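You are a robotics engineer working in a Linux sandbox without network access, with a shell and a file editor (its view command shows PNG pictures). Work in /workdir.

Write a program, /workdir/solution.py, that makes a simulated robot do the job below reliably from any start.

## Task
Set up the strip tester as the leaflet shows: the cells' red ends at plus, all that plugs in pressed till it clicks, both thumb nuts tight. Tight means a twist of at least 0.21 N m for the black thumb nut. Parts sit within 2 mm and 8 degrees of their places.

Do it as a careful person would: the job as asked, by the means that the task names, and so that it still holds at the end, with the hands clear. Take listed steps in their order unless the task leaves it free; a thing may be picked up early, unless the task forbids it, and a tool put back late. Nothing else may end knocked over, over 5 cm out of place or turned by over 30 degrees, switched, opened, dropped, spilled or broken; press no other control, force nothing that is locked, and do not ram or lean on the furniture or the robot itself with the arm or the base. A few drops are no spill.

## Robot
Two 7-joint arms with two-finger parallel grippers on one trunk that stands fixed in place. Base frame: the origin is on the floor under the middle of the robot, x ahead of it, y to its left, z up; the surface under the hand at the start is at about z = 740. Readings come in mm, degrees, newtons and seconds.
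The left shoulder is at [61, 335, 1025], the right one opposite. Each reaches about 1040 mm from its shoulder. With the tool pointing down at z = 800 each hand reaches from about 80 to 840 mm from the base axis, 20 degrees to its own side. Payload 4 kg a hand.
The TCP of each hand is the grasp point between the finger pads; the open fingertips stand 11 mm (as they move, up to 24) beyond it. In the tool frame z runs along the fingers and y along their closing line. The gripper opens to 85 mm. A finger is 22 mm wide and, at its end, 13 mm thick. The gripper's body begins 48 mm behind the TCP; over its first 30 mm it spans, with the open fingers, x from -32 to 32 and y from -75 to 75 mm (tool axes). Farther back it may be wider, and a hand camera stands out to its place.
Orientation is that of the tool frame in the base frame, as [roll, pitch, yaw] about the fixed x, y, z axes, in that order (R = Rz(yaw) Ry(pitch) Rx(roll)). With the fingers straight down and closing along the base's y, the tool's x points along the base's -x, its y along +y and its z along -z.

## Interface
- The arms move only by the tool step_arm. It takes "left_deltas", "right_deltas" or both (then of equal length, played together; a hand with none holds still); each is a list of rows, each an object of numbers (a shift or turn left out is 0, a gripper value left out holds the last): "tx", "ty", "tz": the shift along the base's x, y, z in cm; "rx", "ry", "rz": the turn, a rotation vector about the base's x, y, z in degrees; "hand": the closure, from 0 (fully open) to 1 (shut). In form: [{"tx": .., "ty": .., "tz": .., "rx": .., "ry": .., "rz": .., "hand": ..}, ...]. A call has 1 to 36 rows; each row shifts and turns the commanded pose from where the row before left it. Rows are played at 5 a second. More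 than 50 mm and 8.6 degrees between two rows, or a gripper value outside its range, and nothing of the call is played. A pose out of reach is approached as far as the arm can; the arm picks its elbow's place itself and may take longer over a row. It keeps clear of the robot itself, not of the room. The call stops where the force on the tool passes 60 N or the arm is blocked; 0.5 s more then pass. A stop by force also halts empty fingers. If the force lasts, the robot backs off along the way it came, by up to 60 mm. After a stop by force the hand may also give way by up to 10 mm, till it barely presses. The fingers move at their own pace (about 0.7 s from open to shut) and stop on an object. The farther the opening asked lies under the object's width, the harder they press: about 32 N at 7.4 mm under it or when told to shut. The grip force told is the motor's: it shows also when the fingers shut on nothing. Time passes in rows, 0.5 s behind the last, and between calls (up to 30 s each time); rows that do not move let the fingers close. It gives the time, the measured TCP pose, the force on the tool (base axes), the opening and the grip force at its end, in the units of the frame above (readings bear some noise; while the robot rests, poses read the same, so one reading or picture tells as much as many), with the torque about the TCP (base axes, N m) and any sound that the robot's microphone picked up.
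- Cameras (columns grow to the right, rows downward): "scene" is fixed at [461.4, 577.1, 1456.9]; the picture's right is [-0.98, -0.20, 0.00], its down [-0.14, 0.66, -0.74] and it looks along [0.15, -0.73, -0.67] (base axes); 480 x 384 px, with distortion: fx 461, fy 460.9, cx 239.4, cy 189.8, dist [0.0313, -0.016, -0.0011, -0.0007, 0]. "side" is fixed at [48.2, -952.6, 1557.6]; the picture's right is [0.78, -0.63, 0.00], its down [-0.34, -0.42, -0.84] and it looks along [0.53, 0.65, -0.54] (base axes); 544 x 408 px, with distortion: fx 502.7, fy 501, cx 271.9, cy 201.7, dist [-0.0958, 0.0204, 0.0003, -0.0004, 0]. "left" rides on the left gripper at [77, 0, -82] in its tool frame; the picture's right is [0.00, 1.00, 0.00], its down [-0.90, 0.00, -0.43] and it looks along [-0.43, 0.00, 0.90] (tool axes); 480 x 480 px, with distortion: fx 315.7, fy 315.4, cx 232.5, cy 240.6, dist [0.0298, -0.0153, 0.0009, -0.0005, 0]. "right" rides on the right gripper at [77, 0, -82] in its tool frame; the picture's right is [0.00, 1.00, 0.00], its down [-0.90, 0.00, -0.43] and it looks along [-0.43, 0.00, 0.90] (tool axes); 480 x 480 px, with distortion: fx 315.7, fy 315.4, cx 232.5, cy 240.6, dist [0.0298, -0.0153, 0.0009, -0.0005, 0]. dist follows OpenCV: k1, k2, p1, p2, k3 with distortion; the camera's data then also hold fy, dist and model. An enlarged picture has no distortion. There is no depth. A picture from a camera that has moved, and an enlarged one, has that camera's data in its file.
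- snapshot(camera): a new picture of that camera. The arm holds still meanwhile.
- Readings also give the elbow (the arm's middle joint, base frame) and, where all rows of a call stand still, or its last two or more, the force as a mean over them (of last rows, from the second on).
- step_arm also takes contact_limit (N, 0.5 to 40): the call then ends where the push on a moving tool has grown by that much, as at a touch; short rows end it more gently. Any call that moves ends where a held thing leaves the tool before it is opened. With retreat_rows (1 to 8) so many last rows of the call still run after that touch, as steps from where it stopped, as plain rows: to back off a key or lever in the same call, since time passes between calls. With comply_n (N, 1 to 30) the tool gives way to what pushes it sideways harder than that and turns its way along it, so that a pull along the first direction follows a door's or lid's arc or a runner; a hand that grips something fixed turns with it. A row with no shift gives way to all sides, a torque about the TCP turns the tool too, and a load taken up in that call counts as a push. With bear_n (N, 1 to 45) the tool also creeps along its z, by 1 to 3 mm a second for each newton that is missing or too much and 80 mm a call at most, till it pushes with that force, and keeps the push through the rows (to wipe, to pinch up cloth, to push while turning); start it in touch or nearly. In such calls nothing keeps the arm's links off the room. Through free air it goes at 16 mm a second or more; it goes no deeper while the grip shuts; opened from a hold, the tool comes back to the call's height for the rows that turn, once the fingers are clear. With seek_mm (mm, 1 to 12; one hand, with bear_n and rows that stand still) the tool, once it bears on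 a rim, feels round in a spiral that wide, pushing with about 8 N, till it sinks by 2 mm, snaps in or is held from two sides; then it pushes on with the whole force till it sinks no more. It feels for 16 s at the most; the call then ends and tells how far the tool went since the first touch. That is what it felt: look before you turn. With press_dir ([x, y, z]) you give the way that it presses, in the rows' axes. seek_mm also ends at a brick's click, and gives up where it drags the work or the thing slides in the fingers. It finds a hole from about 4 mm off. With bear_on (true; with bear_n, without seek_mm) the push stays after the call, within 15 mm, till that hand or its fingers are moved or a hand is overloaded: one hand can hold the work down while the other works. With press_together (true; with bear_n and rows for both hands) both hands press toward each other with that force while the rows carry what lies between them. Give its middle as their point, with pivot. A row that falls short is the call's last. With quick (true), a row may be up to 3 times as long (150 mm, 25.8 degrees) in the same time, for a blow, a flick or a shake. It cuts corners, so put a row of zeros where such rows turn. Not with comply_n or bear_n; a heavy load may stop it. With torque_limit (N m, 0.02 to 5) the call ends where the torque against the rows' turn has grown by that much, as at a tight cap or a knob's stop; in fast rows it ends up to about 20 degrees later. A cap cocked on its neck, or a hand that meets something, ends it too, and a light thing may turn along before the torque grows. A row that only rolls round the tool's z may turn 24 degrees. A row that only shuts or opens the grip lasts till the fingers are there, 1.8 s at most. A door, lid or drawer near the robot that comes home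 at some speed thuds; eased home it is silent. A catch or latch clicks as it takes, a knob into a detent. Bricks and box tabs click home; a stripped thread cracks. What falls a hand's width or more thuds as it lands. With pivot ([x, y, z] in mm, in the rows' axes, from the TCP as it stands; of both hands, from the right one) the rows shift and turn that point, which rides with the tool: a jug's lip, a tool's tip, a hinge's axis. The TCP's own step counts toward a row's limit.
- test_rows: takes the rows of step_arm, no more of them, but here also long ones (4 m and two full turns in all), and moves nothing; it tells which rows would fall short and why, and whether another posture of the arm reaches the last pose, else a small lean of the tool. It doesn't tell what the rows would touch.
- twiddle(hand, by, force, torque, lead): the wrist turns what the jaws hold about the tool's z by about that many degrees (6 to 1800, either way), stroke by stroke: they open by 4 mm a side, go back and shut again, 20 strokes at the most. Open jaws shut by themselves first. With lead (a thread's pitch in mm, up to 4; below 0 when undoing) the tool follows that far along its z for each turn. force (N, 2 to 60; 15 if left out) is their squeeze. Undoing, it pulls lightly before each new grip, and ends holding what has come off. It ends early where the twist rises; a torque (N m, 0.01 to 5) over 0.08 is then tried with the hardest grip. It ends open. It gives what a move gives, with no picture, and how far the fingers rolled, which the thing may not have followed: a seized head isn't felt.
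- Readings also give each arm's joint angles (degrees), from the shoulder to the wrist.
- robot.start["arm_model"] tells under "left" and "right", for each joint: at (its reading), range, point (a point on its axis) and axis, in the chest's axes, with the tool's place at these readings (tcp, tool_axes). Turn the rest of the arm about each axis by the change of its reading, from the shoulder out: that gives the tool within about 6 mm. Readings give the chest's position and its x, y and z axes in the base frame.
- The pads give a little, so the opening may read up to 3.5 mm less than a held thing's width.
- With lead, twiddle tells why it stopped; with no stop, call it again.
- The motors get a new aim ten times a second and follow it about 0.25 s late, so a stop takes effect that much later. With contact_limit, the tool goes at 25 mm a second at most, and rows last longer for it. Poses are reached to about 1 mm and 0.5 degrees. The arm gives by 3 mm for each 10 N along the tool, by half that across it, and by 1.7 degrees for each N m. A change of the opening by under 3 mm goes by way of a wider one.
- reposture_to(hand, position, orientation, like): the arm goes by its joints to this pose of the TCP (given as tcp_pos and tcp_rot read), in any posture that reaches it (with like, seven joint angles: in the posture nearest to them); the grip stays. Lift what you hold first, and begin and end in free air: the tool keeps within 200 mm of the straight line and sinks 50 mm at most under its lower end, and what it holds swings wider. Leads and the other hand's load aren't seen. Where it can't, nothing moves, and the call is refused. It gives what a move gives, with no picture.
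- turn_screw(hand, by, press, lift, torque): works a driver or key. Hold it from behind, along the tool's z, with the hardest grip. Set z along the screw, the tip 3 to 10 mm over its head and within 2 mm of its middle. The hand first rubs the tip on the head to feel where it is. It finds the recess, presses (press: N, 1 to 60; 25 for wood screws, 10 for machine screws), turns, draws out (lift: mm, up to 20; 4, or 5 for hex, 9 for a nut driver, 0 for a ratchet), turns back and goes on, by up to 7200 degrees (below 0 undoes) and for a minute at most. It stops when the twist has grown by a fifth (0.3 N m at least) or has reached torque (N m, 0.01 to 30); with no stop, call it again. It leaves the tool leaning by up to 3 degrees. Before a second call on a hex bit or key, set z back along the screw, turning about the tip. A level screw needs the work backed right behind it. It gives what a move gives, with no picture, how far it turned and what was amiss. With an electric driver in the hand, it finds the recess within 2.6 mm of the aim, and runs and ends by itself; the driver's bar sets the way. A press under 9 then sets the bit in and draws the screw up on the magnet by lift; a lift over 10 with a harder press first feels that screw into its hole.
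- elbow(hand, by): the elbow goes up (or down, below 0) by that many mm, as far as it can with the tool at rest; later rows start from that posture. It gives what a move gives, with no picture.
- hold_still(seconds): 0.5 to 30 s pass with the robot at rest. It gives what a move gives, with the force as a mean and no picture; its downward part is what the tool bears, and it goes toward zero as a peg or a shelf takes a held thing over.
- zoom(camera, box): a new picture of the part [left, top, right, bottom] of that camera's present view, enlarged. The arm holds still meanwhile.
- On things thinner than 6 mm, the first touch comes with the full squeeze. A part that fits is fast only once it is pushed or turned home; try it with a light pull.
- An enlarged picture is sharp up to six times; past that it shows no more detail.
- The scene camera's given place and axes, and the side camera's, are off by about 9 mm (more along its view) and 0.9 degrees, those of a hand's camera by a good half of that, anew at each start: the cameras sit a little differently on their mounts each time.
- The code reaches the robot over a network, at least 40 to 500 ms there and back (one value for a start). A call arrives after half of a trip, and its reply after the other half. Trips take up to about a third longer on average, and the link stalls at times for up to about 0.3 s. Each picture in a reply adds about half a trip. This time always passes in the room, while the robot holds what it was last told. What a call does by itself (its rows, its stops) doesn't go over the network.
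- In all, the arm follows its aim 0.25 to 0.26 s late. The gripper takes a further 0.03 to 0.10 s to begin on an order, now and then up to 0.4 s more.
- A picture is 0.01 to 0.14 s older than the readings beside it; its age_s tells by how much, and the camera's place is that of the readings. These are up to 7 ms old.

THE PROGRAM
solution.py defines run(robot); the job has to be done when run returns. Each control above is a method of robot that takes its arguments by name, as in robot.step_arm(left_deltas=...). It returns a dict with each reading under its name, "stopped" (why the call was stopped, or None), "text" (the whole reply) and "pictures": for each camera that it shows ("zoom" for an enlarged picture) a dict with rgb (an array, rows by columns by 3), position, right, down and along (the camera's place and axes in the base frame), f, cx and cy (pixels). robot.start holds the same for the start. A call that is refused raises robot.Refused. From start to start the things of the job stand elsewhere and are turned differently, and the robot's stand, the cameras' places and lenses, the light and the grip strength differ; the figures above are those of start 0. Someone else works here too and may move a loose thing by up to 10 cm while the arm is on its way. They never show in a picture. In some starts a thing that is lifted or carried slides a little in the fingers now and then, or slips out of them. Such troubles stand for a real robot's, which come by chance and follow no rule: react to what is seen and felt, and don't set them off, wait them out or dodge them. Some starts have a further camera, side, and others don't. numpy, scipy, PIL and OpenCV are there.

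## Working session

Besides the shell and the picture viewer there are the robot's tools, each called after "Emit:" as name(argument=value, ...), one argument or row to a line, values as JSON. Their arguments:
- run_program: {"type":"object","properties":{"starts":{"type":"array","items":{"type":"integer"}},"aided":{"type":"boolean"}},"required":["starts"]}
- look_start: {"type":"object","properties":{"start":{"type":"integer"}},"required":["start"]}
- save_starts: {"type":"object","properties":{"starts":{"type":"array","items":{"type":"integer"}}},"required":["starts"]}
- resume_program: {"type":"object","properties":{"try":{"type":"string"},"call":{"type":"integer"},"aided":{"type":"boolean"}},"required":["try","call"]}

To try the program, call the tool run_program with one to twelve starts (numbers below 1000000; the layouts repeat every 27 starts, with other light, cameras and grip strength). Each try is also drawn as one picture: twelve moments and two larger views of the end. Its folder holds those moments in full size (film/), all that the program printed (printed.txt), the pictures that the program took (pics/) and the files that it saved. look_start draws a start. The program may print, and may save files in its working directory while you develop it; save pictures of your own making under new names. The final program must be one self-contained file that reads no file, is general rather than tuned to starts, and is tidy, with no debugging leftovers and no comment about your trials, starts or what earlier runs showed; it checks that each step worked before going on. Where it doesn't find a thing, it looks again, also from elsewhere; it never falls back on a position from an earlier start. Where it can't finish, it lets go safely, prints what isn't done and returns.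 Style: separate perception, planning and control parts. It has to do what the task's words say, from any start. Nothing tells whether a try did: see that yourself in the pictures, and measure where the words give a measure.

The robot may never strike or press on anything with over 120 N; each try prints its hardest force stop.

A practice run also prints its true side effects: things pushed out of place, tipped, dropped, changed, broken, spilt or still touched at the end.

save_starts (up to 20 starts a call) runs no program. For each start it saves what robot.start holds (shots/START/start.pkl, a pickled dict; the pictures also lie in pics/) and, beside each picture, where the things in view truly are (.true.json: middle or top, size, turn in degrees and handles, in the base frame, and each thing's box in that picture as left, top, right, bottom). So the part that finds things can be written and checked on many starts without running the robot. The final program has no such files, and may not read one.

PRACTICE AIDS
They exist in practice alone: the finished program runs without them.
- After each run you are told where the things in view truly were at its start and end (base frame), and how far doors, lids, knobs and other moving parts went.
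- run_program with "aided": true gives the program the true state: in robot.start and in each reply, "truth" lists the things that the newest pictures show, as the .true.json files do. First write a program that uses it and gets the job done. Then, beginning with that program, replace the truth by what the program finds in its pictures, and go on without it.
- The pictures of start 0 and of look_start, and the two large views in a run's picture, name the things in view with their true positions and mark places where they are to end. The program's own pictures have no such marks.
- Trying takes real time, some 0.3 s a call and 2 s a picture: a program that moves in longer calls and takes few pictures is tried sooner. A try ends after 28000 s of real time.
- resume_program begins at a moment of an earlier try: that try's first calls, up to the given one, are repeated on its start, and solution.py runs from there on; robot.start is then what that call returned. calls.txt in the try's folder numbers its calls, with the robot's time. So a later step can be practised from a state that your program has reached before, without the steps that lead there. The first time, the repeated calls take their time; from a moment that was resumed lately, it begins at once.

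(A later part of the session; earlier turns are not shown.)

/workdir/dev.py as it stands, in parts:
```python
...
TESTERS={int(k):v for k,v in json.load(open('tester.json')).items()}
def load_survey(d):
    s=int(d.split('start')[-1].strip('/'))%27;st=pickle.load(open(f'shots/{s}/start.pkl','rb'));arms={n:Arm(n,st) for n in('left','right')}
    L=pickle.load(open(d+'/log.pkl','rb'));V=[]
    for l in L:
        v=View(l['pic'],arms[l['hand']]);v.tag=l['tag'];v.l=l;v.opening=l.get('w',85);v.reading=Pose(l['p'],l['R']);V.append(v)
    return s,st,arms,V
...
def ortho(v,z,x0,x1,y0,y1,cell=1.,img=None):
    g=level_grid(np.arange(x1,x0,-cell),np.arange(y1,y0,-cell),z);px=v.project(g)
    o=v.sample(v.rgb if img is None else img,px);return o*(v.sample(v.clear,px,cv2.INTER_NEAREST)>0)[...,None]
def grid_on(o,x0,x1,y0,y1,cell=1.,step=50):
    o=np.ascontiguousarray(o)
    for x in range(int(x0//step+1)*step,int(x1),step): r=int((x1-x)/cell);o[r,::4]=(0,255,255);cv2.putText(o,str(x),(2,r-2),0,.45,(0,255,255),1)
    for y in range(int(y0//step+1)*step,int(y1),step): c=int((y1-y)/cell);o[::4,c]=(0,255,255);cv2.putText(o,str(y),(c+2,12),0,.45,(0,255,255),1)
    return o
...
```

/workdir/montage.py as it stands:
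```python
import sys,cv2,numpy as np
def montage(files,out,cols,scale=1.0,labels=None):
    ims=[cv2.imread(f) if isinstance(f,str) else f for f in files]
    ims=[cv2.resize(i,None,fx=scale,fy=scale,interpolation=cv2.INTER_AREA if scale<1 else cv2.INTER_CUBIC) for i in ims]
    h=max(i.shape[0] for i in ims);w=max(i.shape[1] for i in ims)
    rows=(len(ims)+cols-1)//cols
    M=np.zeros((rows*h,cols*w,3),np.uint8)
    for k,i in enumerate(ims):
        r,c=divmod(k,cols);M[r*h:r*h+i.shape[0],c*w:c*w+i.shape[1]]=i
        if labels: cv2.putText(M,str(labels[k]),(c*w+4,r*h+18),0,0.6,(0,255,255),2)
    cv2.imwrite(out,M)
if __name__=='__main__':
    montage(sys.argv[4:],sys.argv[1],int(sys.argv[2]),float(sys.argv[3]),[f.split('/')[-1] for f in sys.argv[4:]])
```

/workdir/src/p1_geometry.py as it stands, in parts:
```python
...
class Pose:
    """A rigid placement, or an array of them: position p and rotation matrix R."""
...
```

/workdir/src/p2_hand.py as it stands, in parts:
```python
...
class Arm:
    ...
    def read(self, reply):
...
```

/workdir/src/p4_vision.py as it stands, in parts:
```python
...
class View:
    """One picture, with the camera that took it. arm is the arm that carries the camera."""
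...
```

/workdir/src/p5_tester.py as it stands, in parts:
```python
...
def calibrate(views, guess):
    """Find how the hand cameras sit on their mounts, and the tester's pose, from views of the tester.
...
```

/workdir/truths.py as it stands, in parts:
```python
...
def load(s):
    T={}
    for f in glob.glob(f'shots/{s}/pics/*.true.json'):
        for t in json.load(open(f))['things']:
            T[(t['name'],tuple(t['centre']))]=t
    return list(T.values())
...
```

View /workdir/v/a.png

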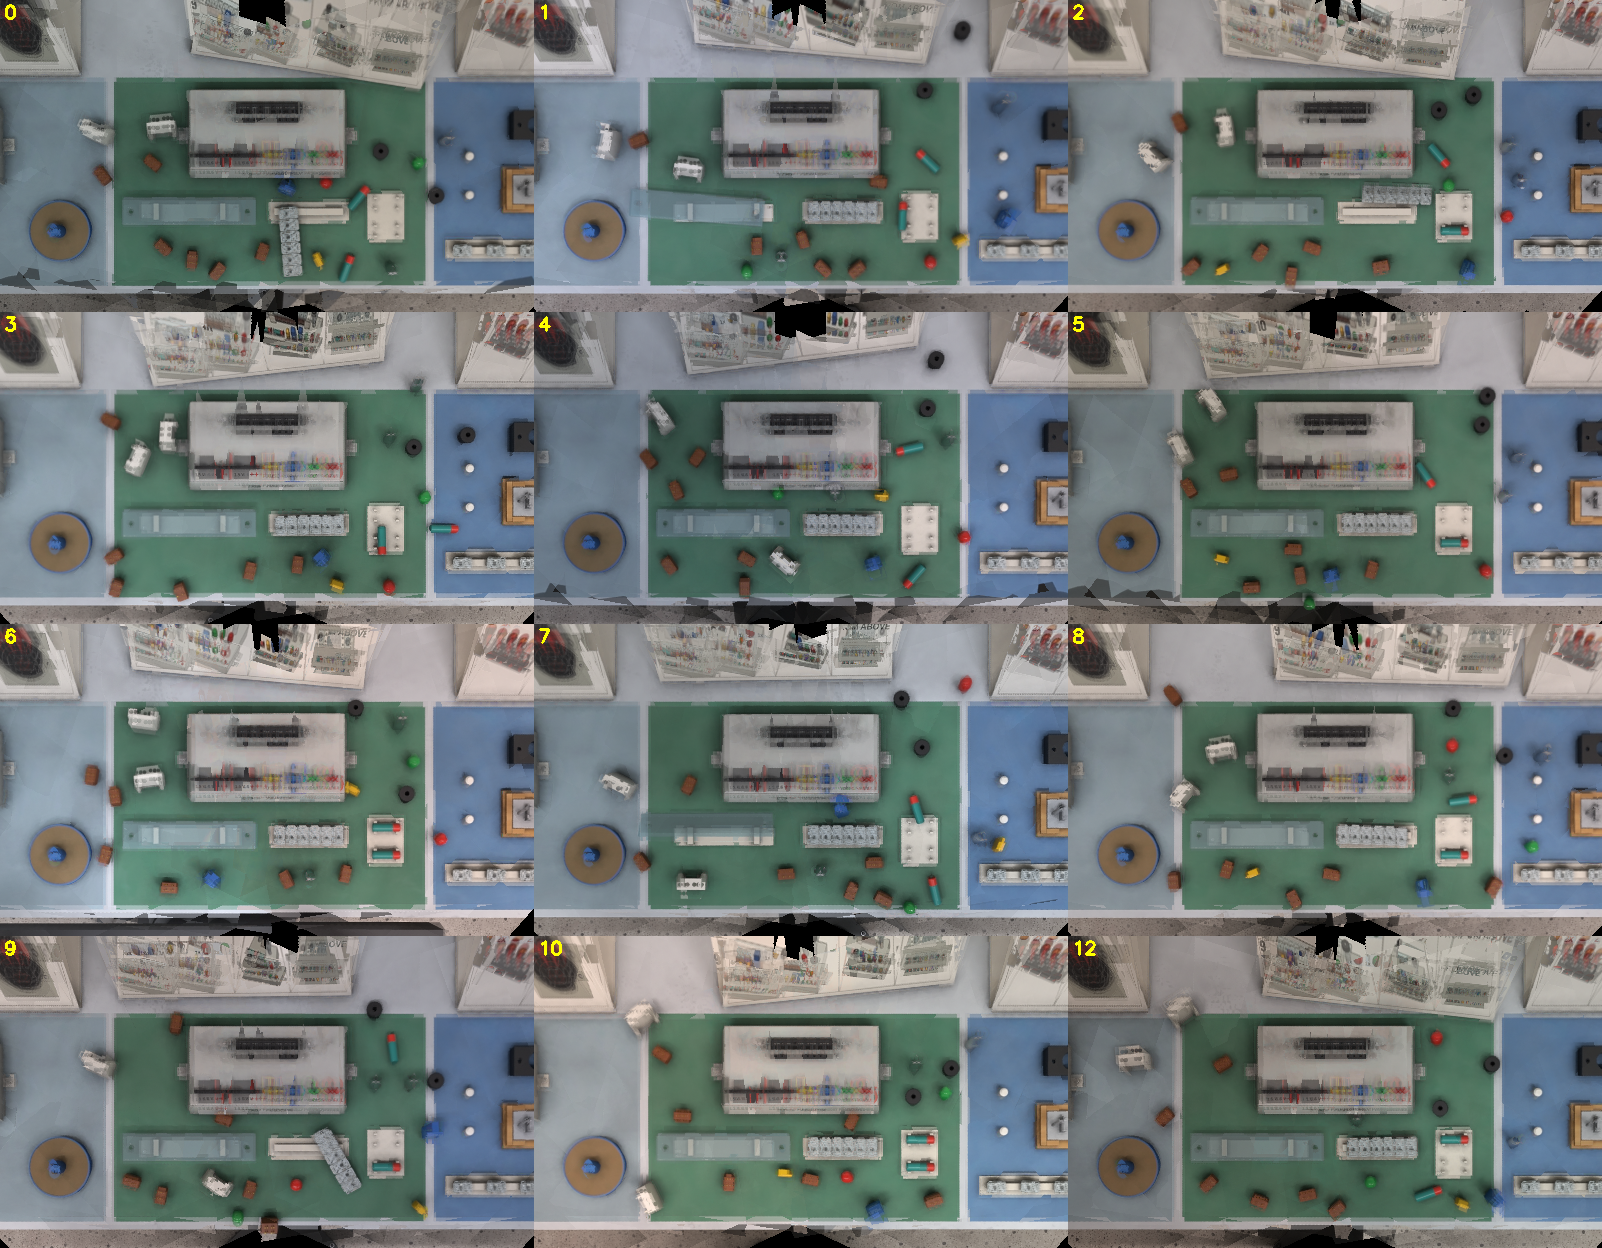

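```bash
cd /workdir && cat > t_m1.py <<'E'
exec(open('dev.py').read())
def avg(k,z,x0,x1,y0,y1,cell=.25):
    s,T,arms,V=pickle.load(open(f'cal/{k}.pkl','rb'));c=np.array([*TESTERS[s],0])
    O=np.array([ortho(v,z,c[0]+x0,c[0]+x1,c[1]+y0,c[1]+y1,cell).astype('f4') for v in V if v.tag=='survey']);O[O.sum(-1)==0]=np.nan
    M=np.nan_to_num(np.nanmean(O,0));M=np.clip((M+1.0*(M-cv2.GaussianBlur(M,(0,0),6)))*1.15,0,255).astype('u1')
    return grid_on(M[:,:,::-1],x0,x1,y0,y1,cell,20)
o=[np.hstack([avg(4,z,-205,-95,-260,-170,.3) for z in(744,750,756)]),np.hstack([avg(2,z,-170,-110,-155,5,.3) for z in(744,752)]),avg(7,744,-175,-85,35,300,.3),avg(7,752,-175,-85,35,300,.3),avg(6,760,-175,-105,10,270,.3)]
W=max(i.shape[1] for i in o);cv2.imwrite('v/a.png',np.vstack([np.pad(i,((0,4),(0,W-i.shape[1]),(0,0))) for i in o]))
E
python3 t_m1.py 2>/dev/null
```

```text
(no output)
```

View /workdir/v/a.png

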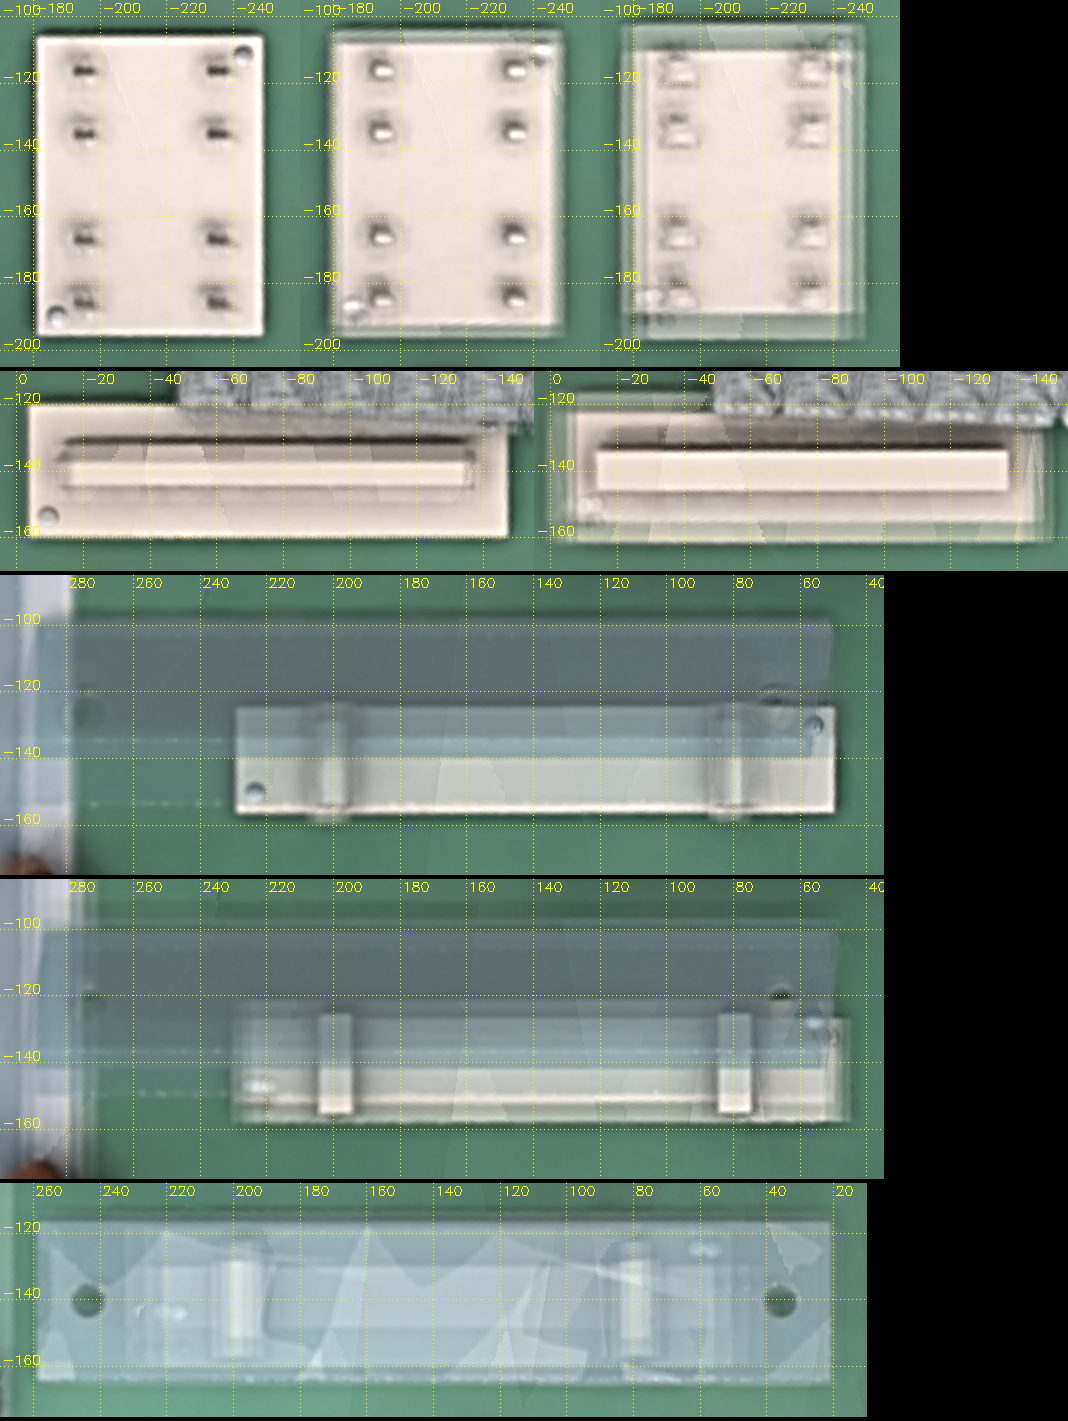

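```bash
cd /workdir && cat > t_m2.py <<'E'
exec(open('dev.py').read())
s,st,arms,V=load_survey('runs/006_start4')
T=calibrate(V,Pose([625,10,774]));print(T.p,T.heading,calibrate.support)
E={}
for d in('008','009','010','011','012'):
    E[d]=[]
    for l in pickle.load(open(f'runs/{d}_start4/log.pkl','rb')):
        v=View(l['pic'],arms[l['hand']]);v.tag=l['tag'];v.opening=l.get('w',85);v.reading=Pose(l['p'],l['R']);E[d].append(v)
pickle.dump((T,arms,E),open('cal/exp4.pkl','wb'))
def o(v,z,x0,x1,y0,y1,cell=.12):
    return grid_on((255*(ortho(v,z,T.p[0]+x0,T.p[0]+x1,T.p[1]+y0,T.p[1]+y1,cell)[:,:,::-1]/255)**.8).astype('u1'),x0,x1,y0,y1,cell,10)
montage([o(E['011'][3],806,5,63,-95,-35),o(E['011'][7],806,5,63,35,95),o(E['011'][7],799.5,5,63,10,70),o(E['011'][14],801.6,5,63,-55,5),o(E['011'][14],804,5,63,-55,5),o(E['011'][3],774,5,63,-110,-50)],'v/a.png',3)
E
python3 t_m2.py
```

```text
[624.82  10.07 774.  ] 0.1324422524634004 [np.float64(0.7678385785842547), np.float64(0.7066030575734576)]
```

View /workdir/v/a.png

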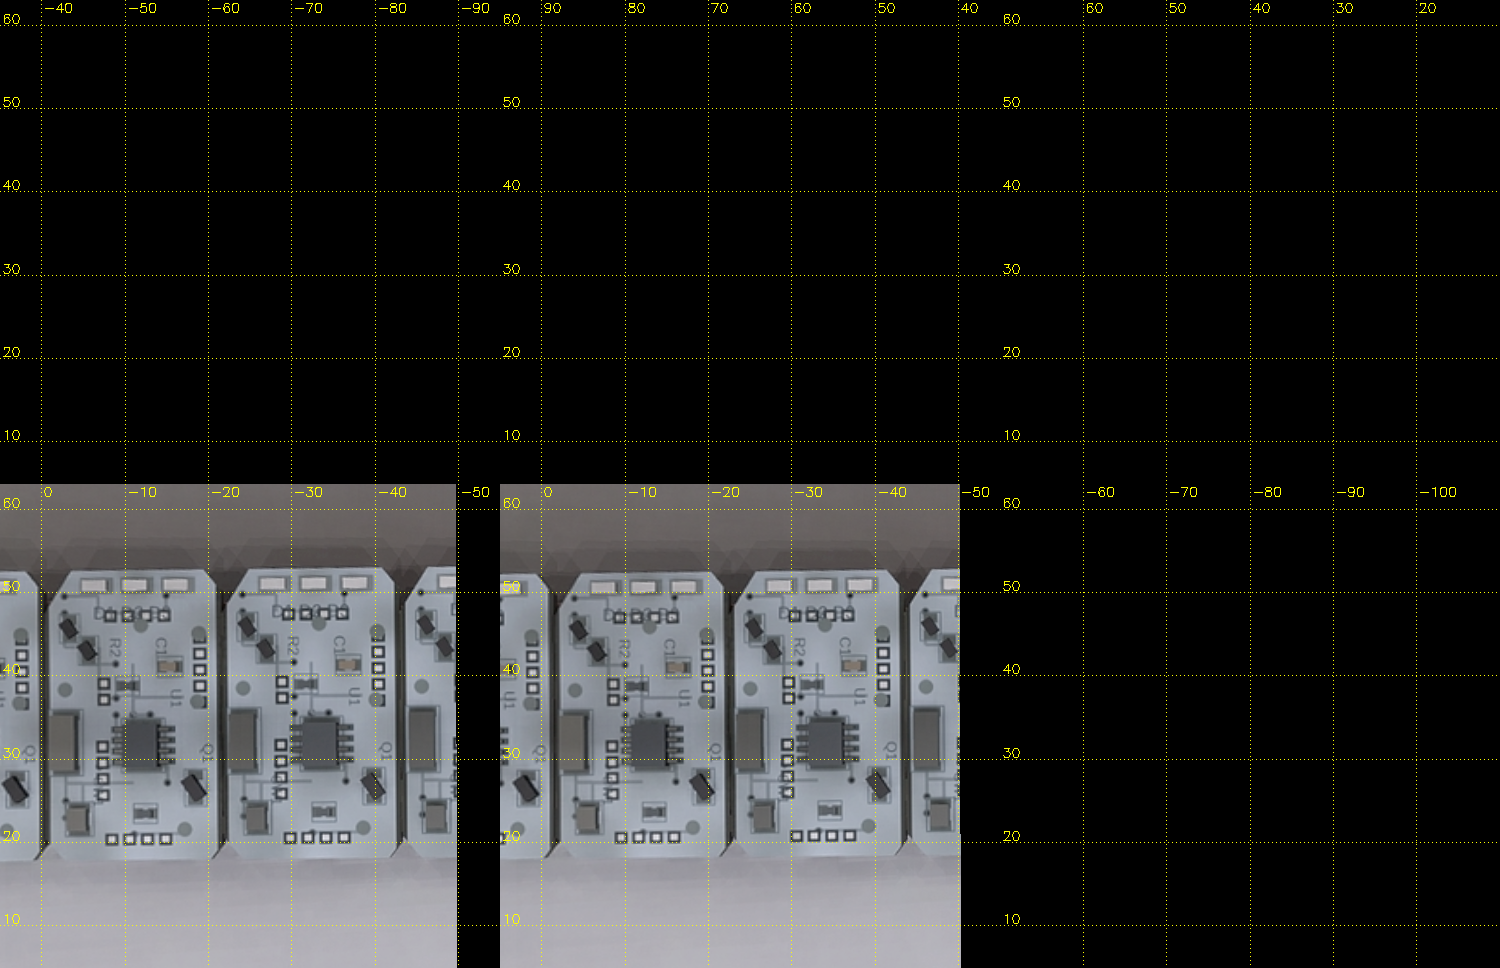

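```bash
cd /workdir && cat > t_m3.py <<'E'
exec(open('dev.py').read())
T,arms,E=pickle.load(open('cal/exp4.pkl','rb'))
def o(v,z,x0,x1,y0,y1,cell=.12):
    return grid_on((255*(ortho(v,z,T.p[0]+x0,T.p[0]+x1,T.p[1]+y0,T.p[1]+y1,cell)[:,:,::-1]/255)**1.5).astype('u1'),x0,x1,y0,y1,cell,10)
montage([o(E['011'][7],806,5,63,-95,-35),o(E['011'][3],806,5,63,35,95),o(E['011'][7],799.5,5,63,-70,-10),o(E['011'][7],795,5,63,-70,-10),o(E['011'][7],774,5,63,-105,-45),o(E['012'][5],784,-70,-12,5,65)],'v/a.png',3)
E
python3 t_m3.py
```

```text
(no output)
```

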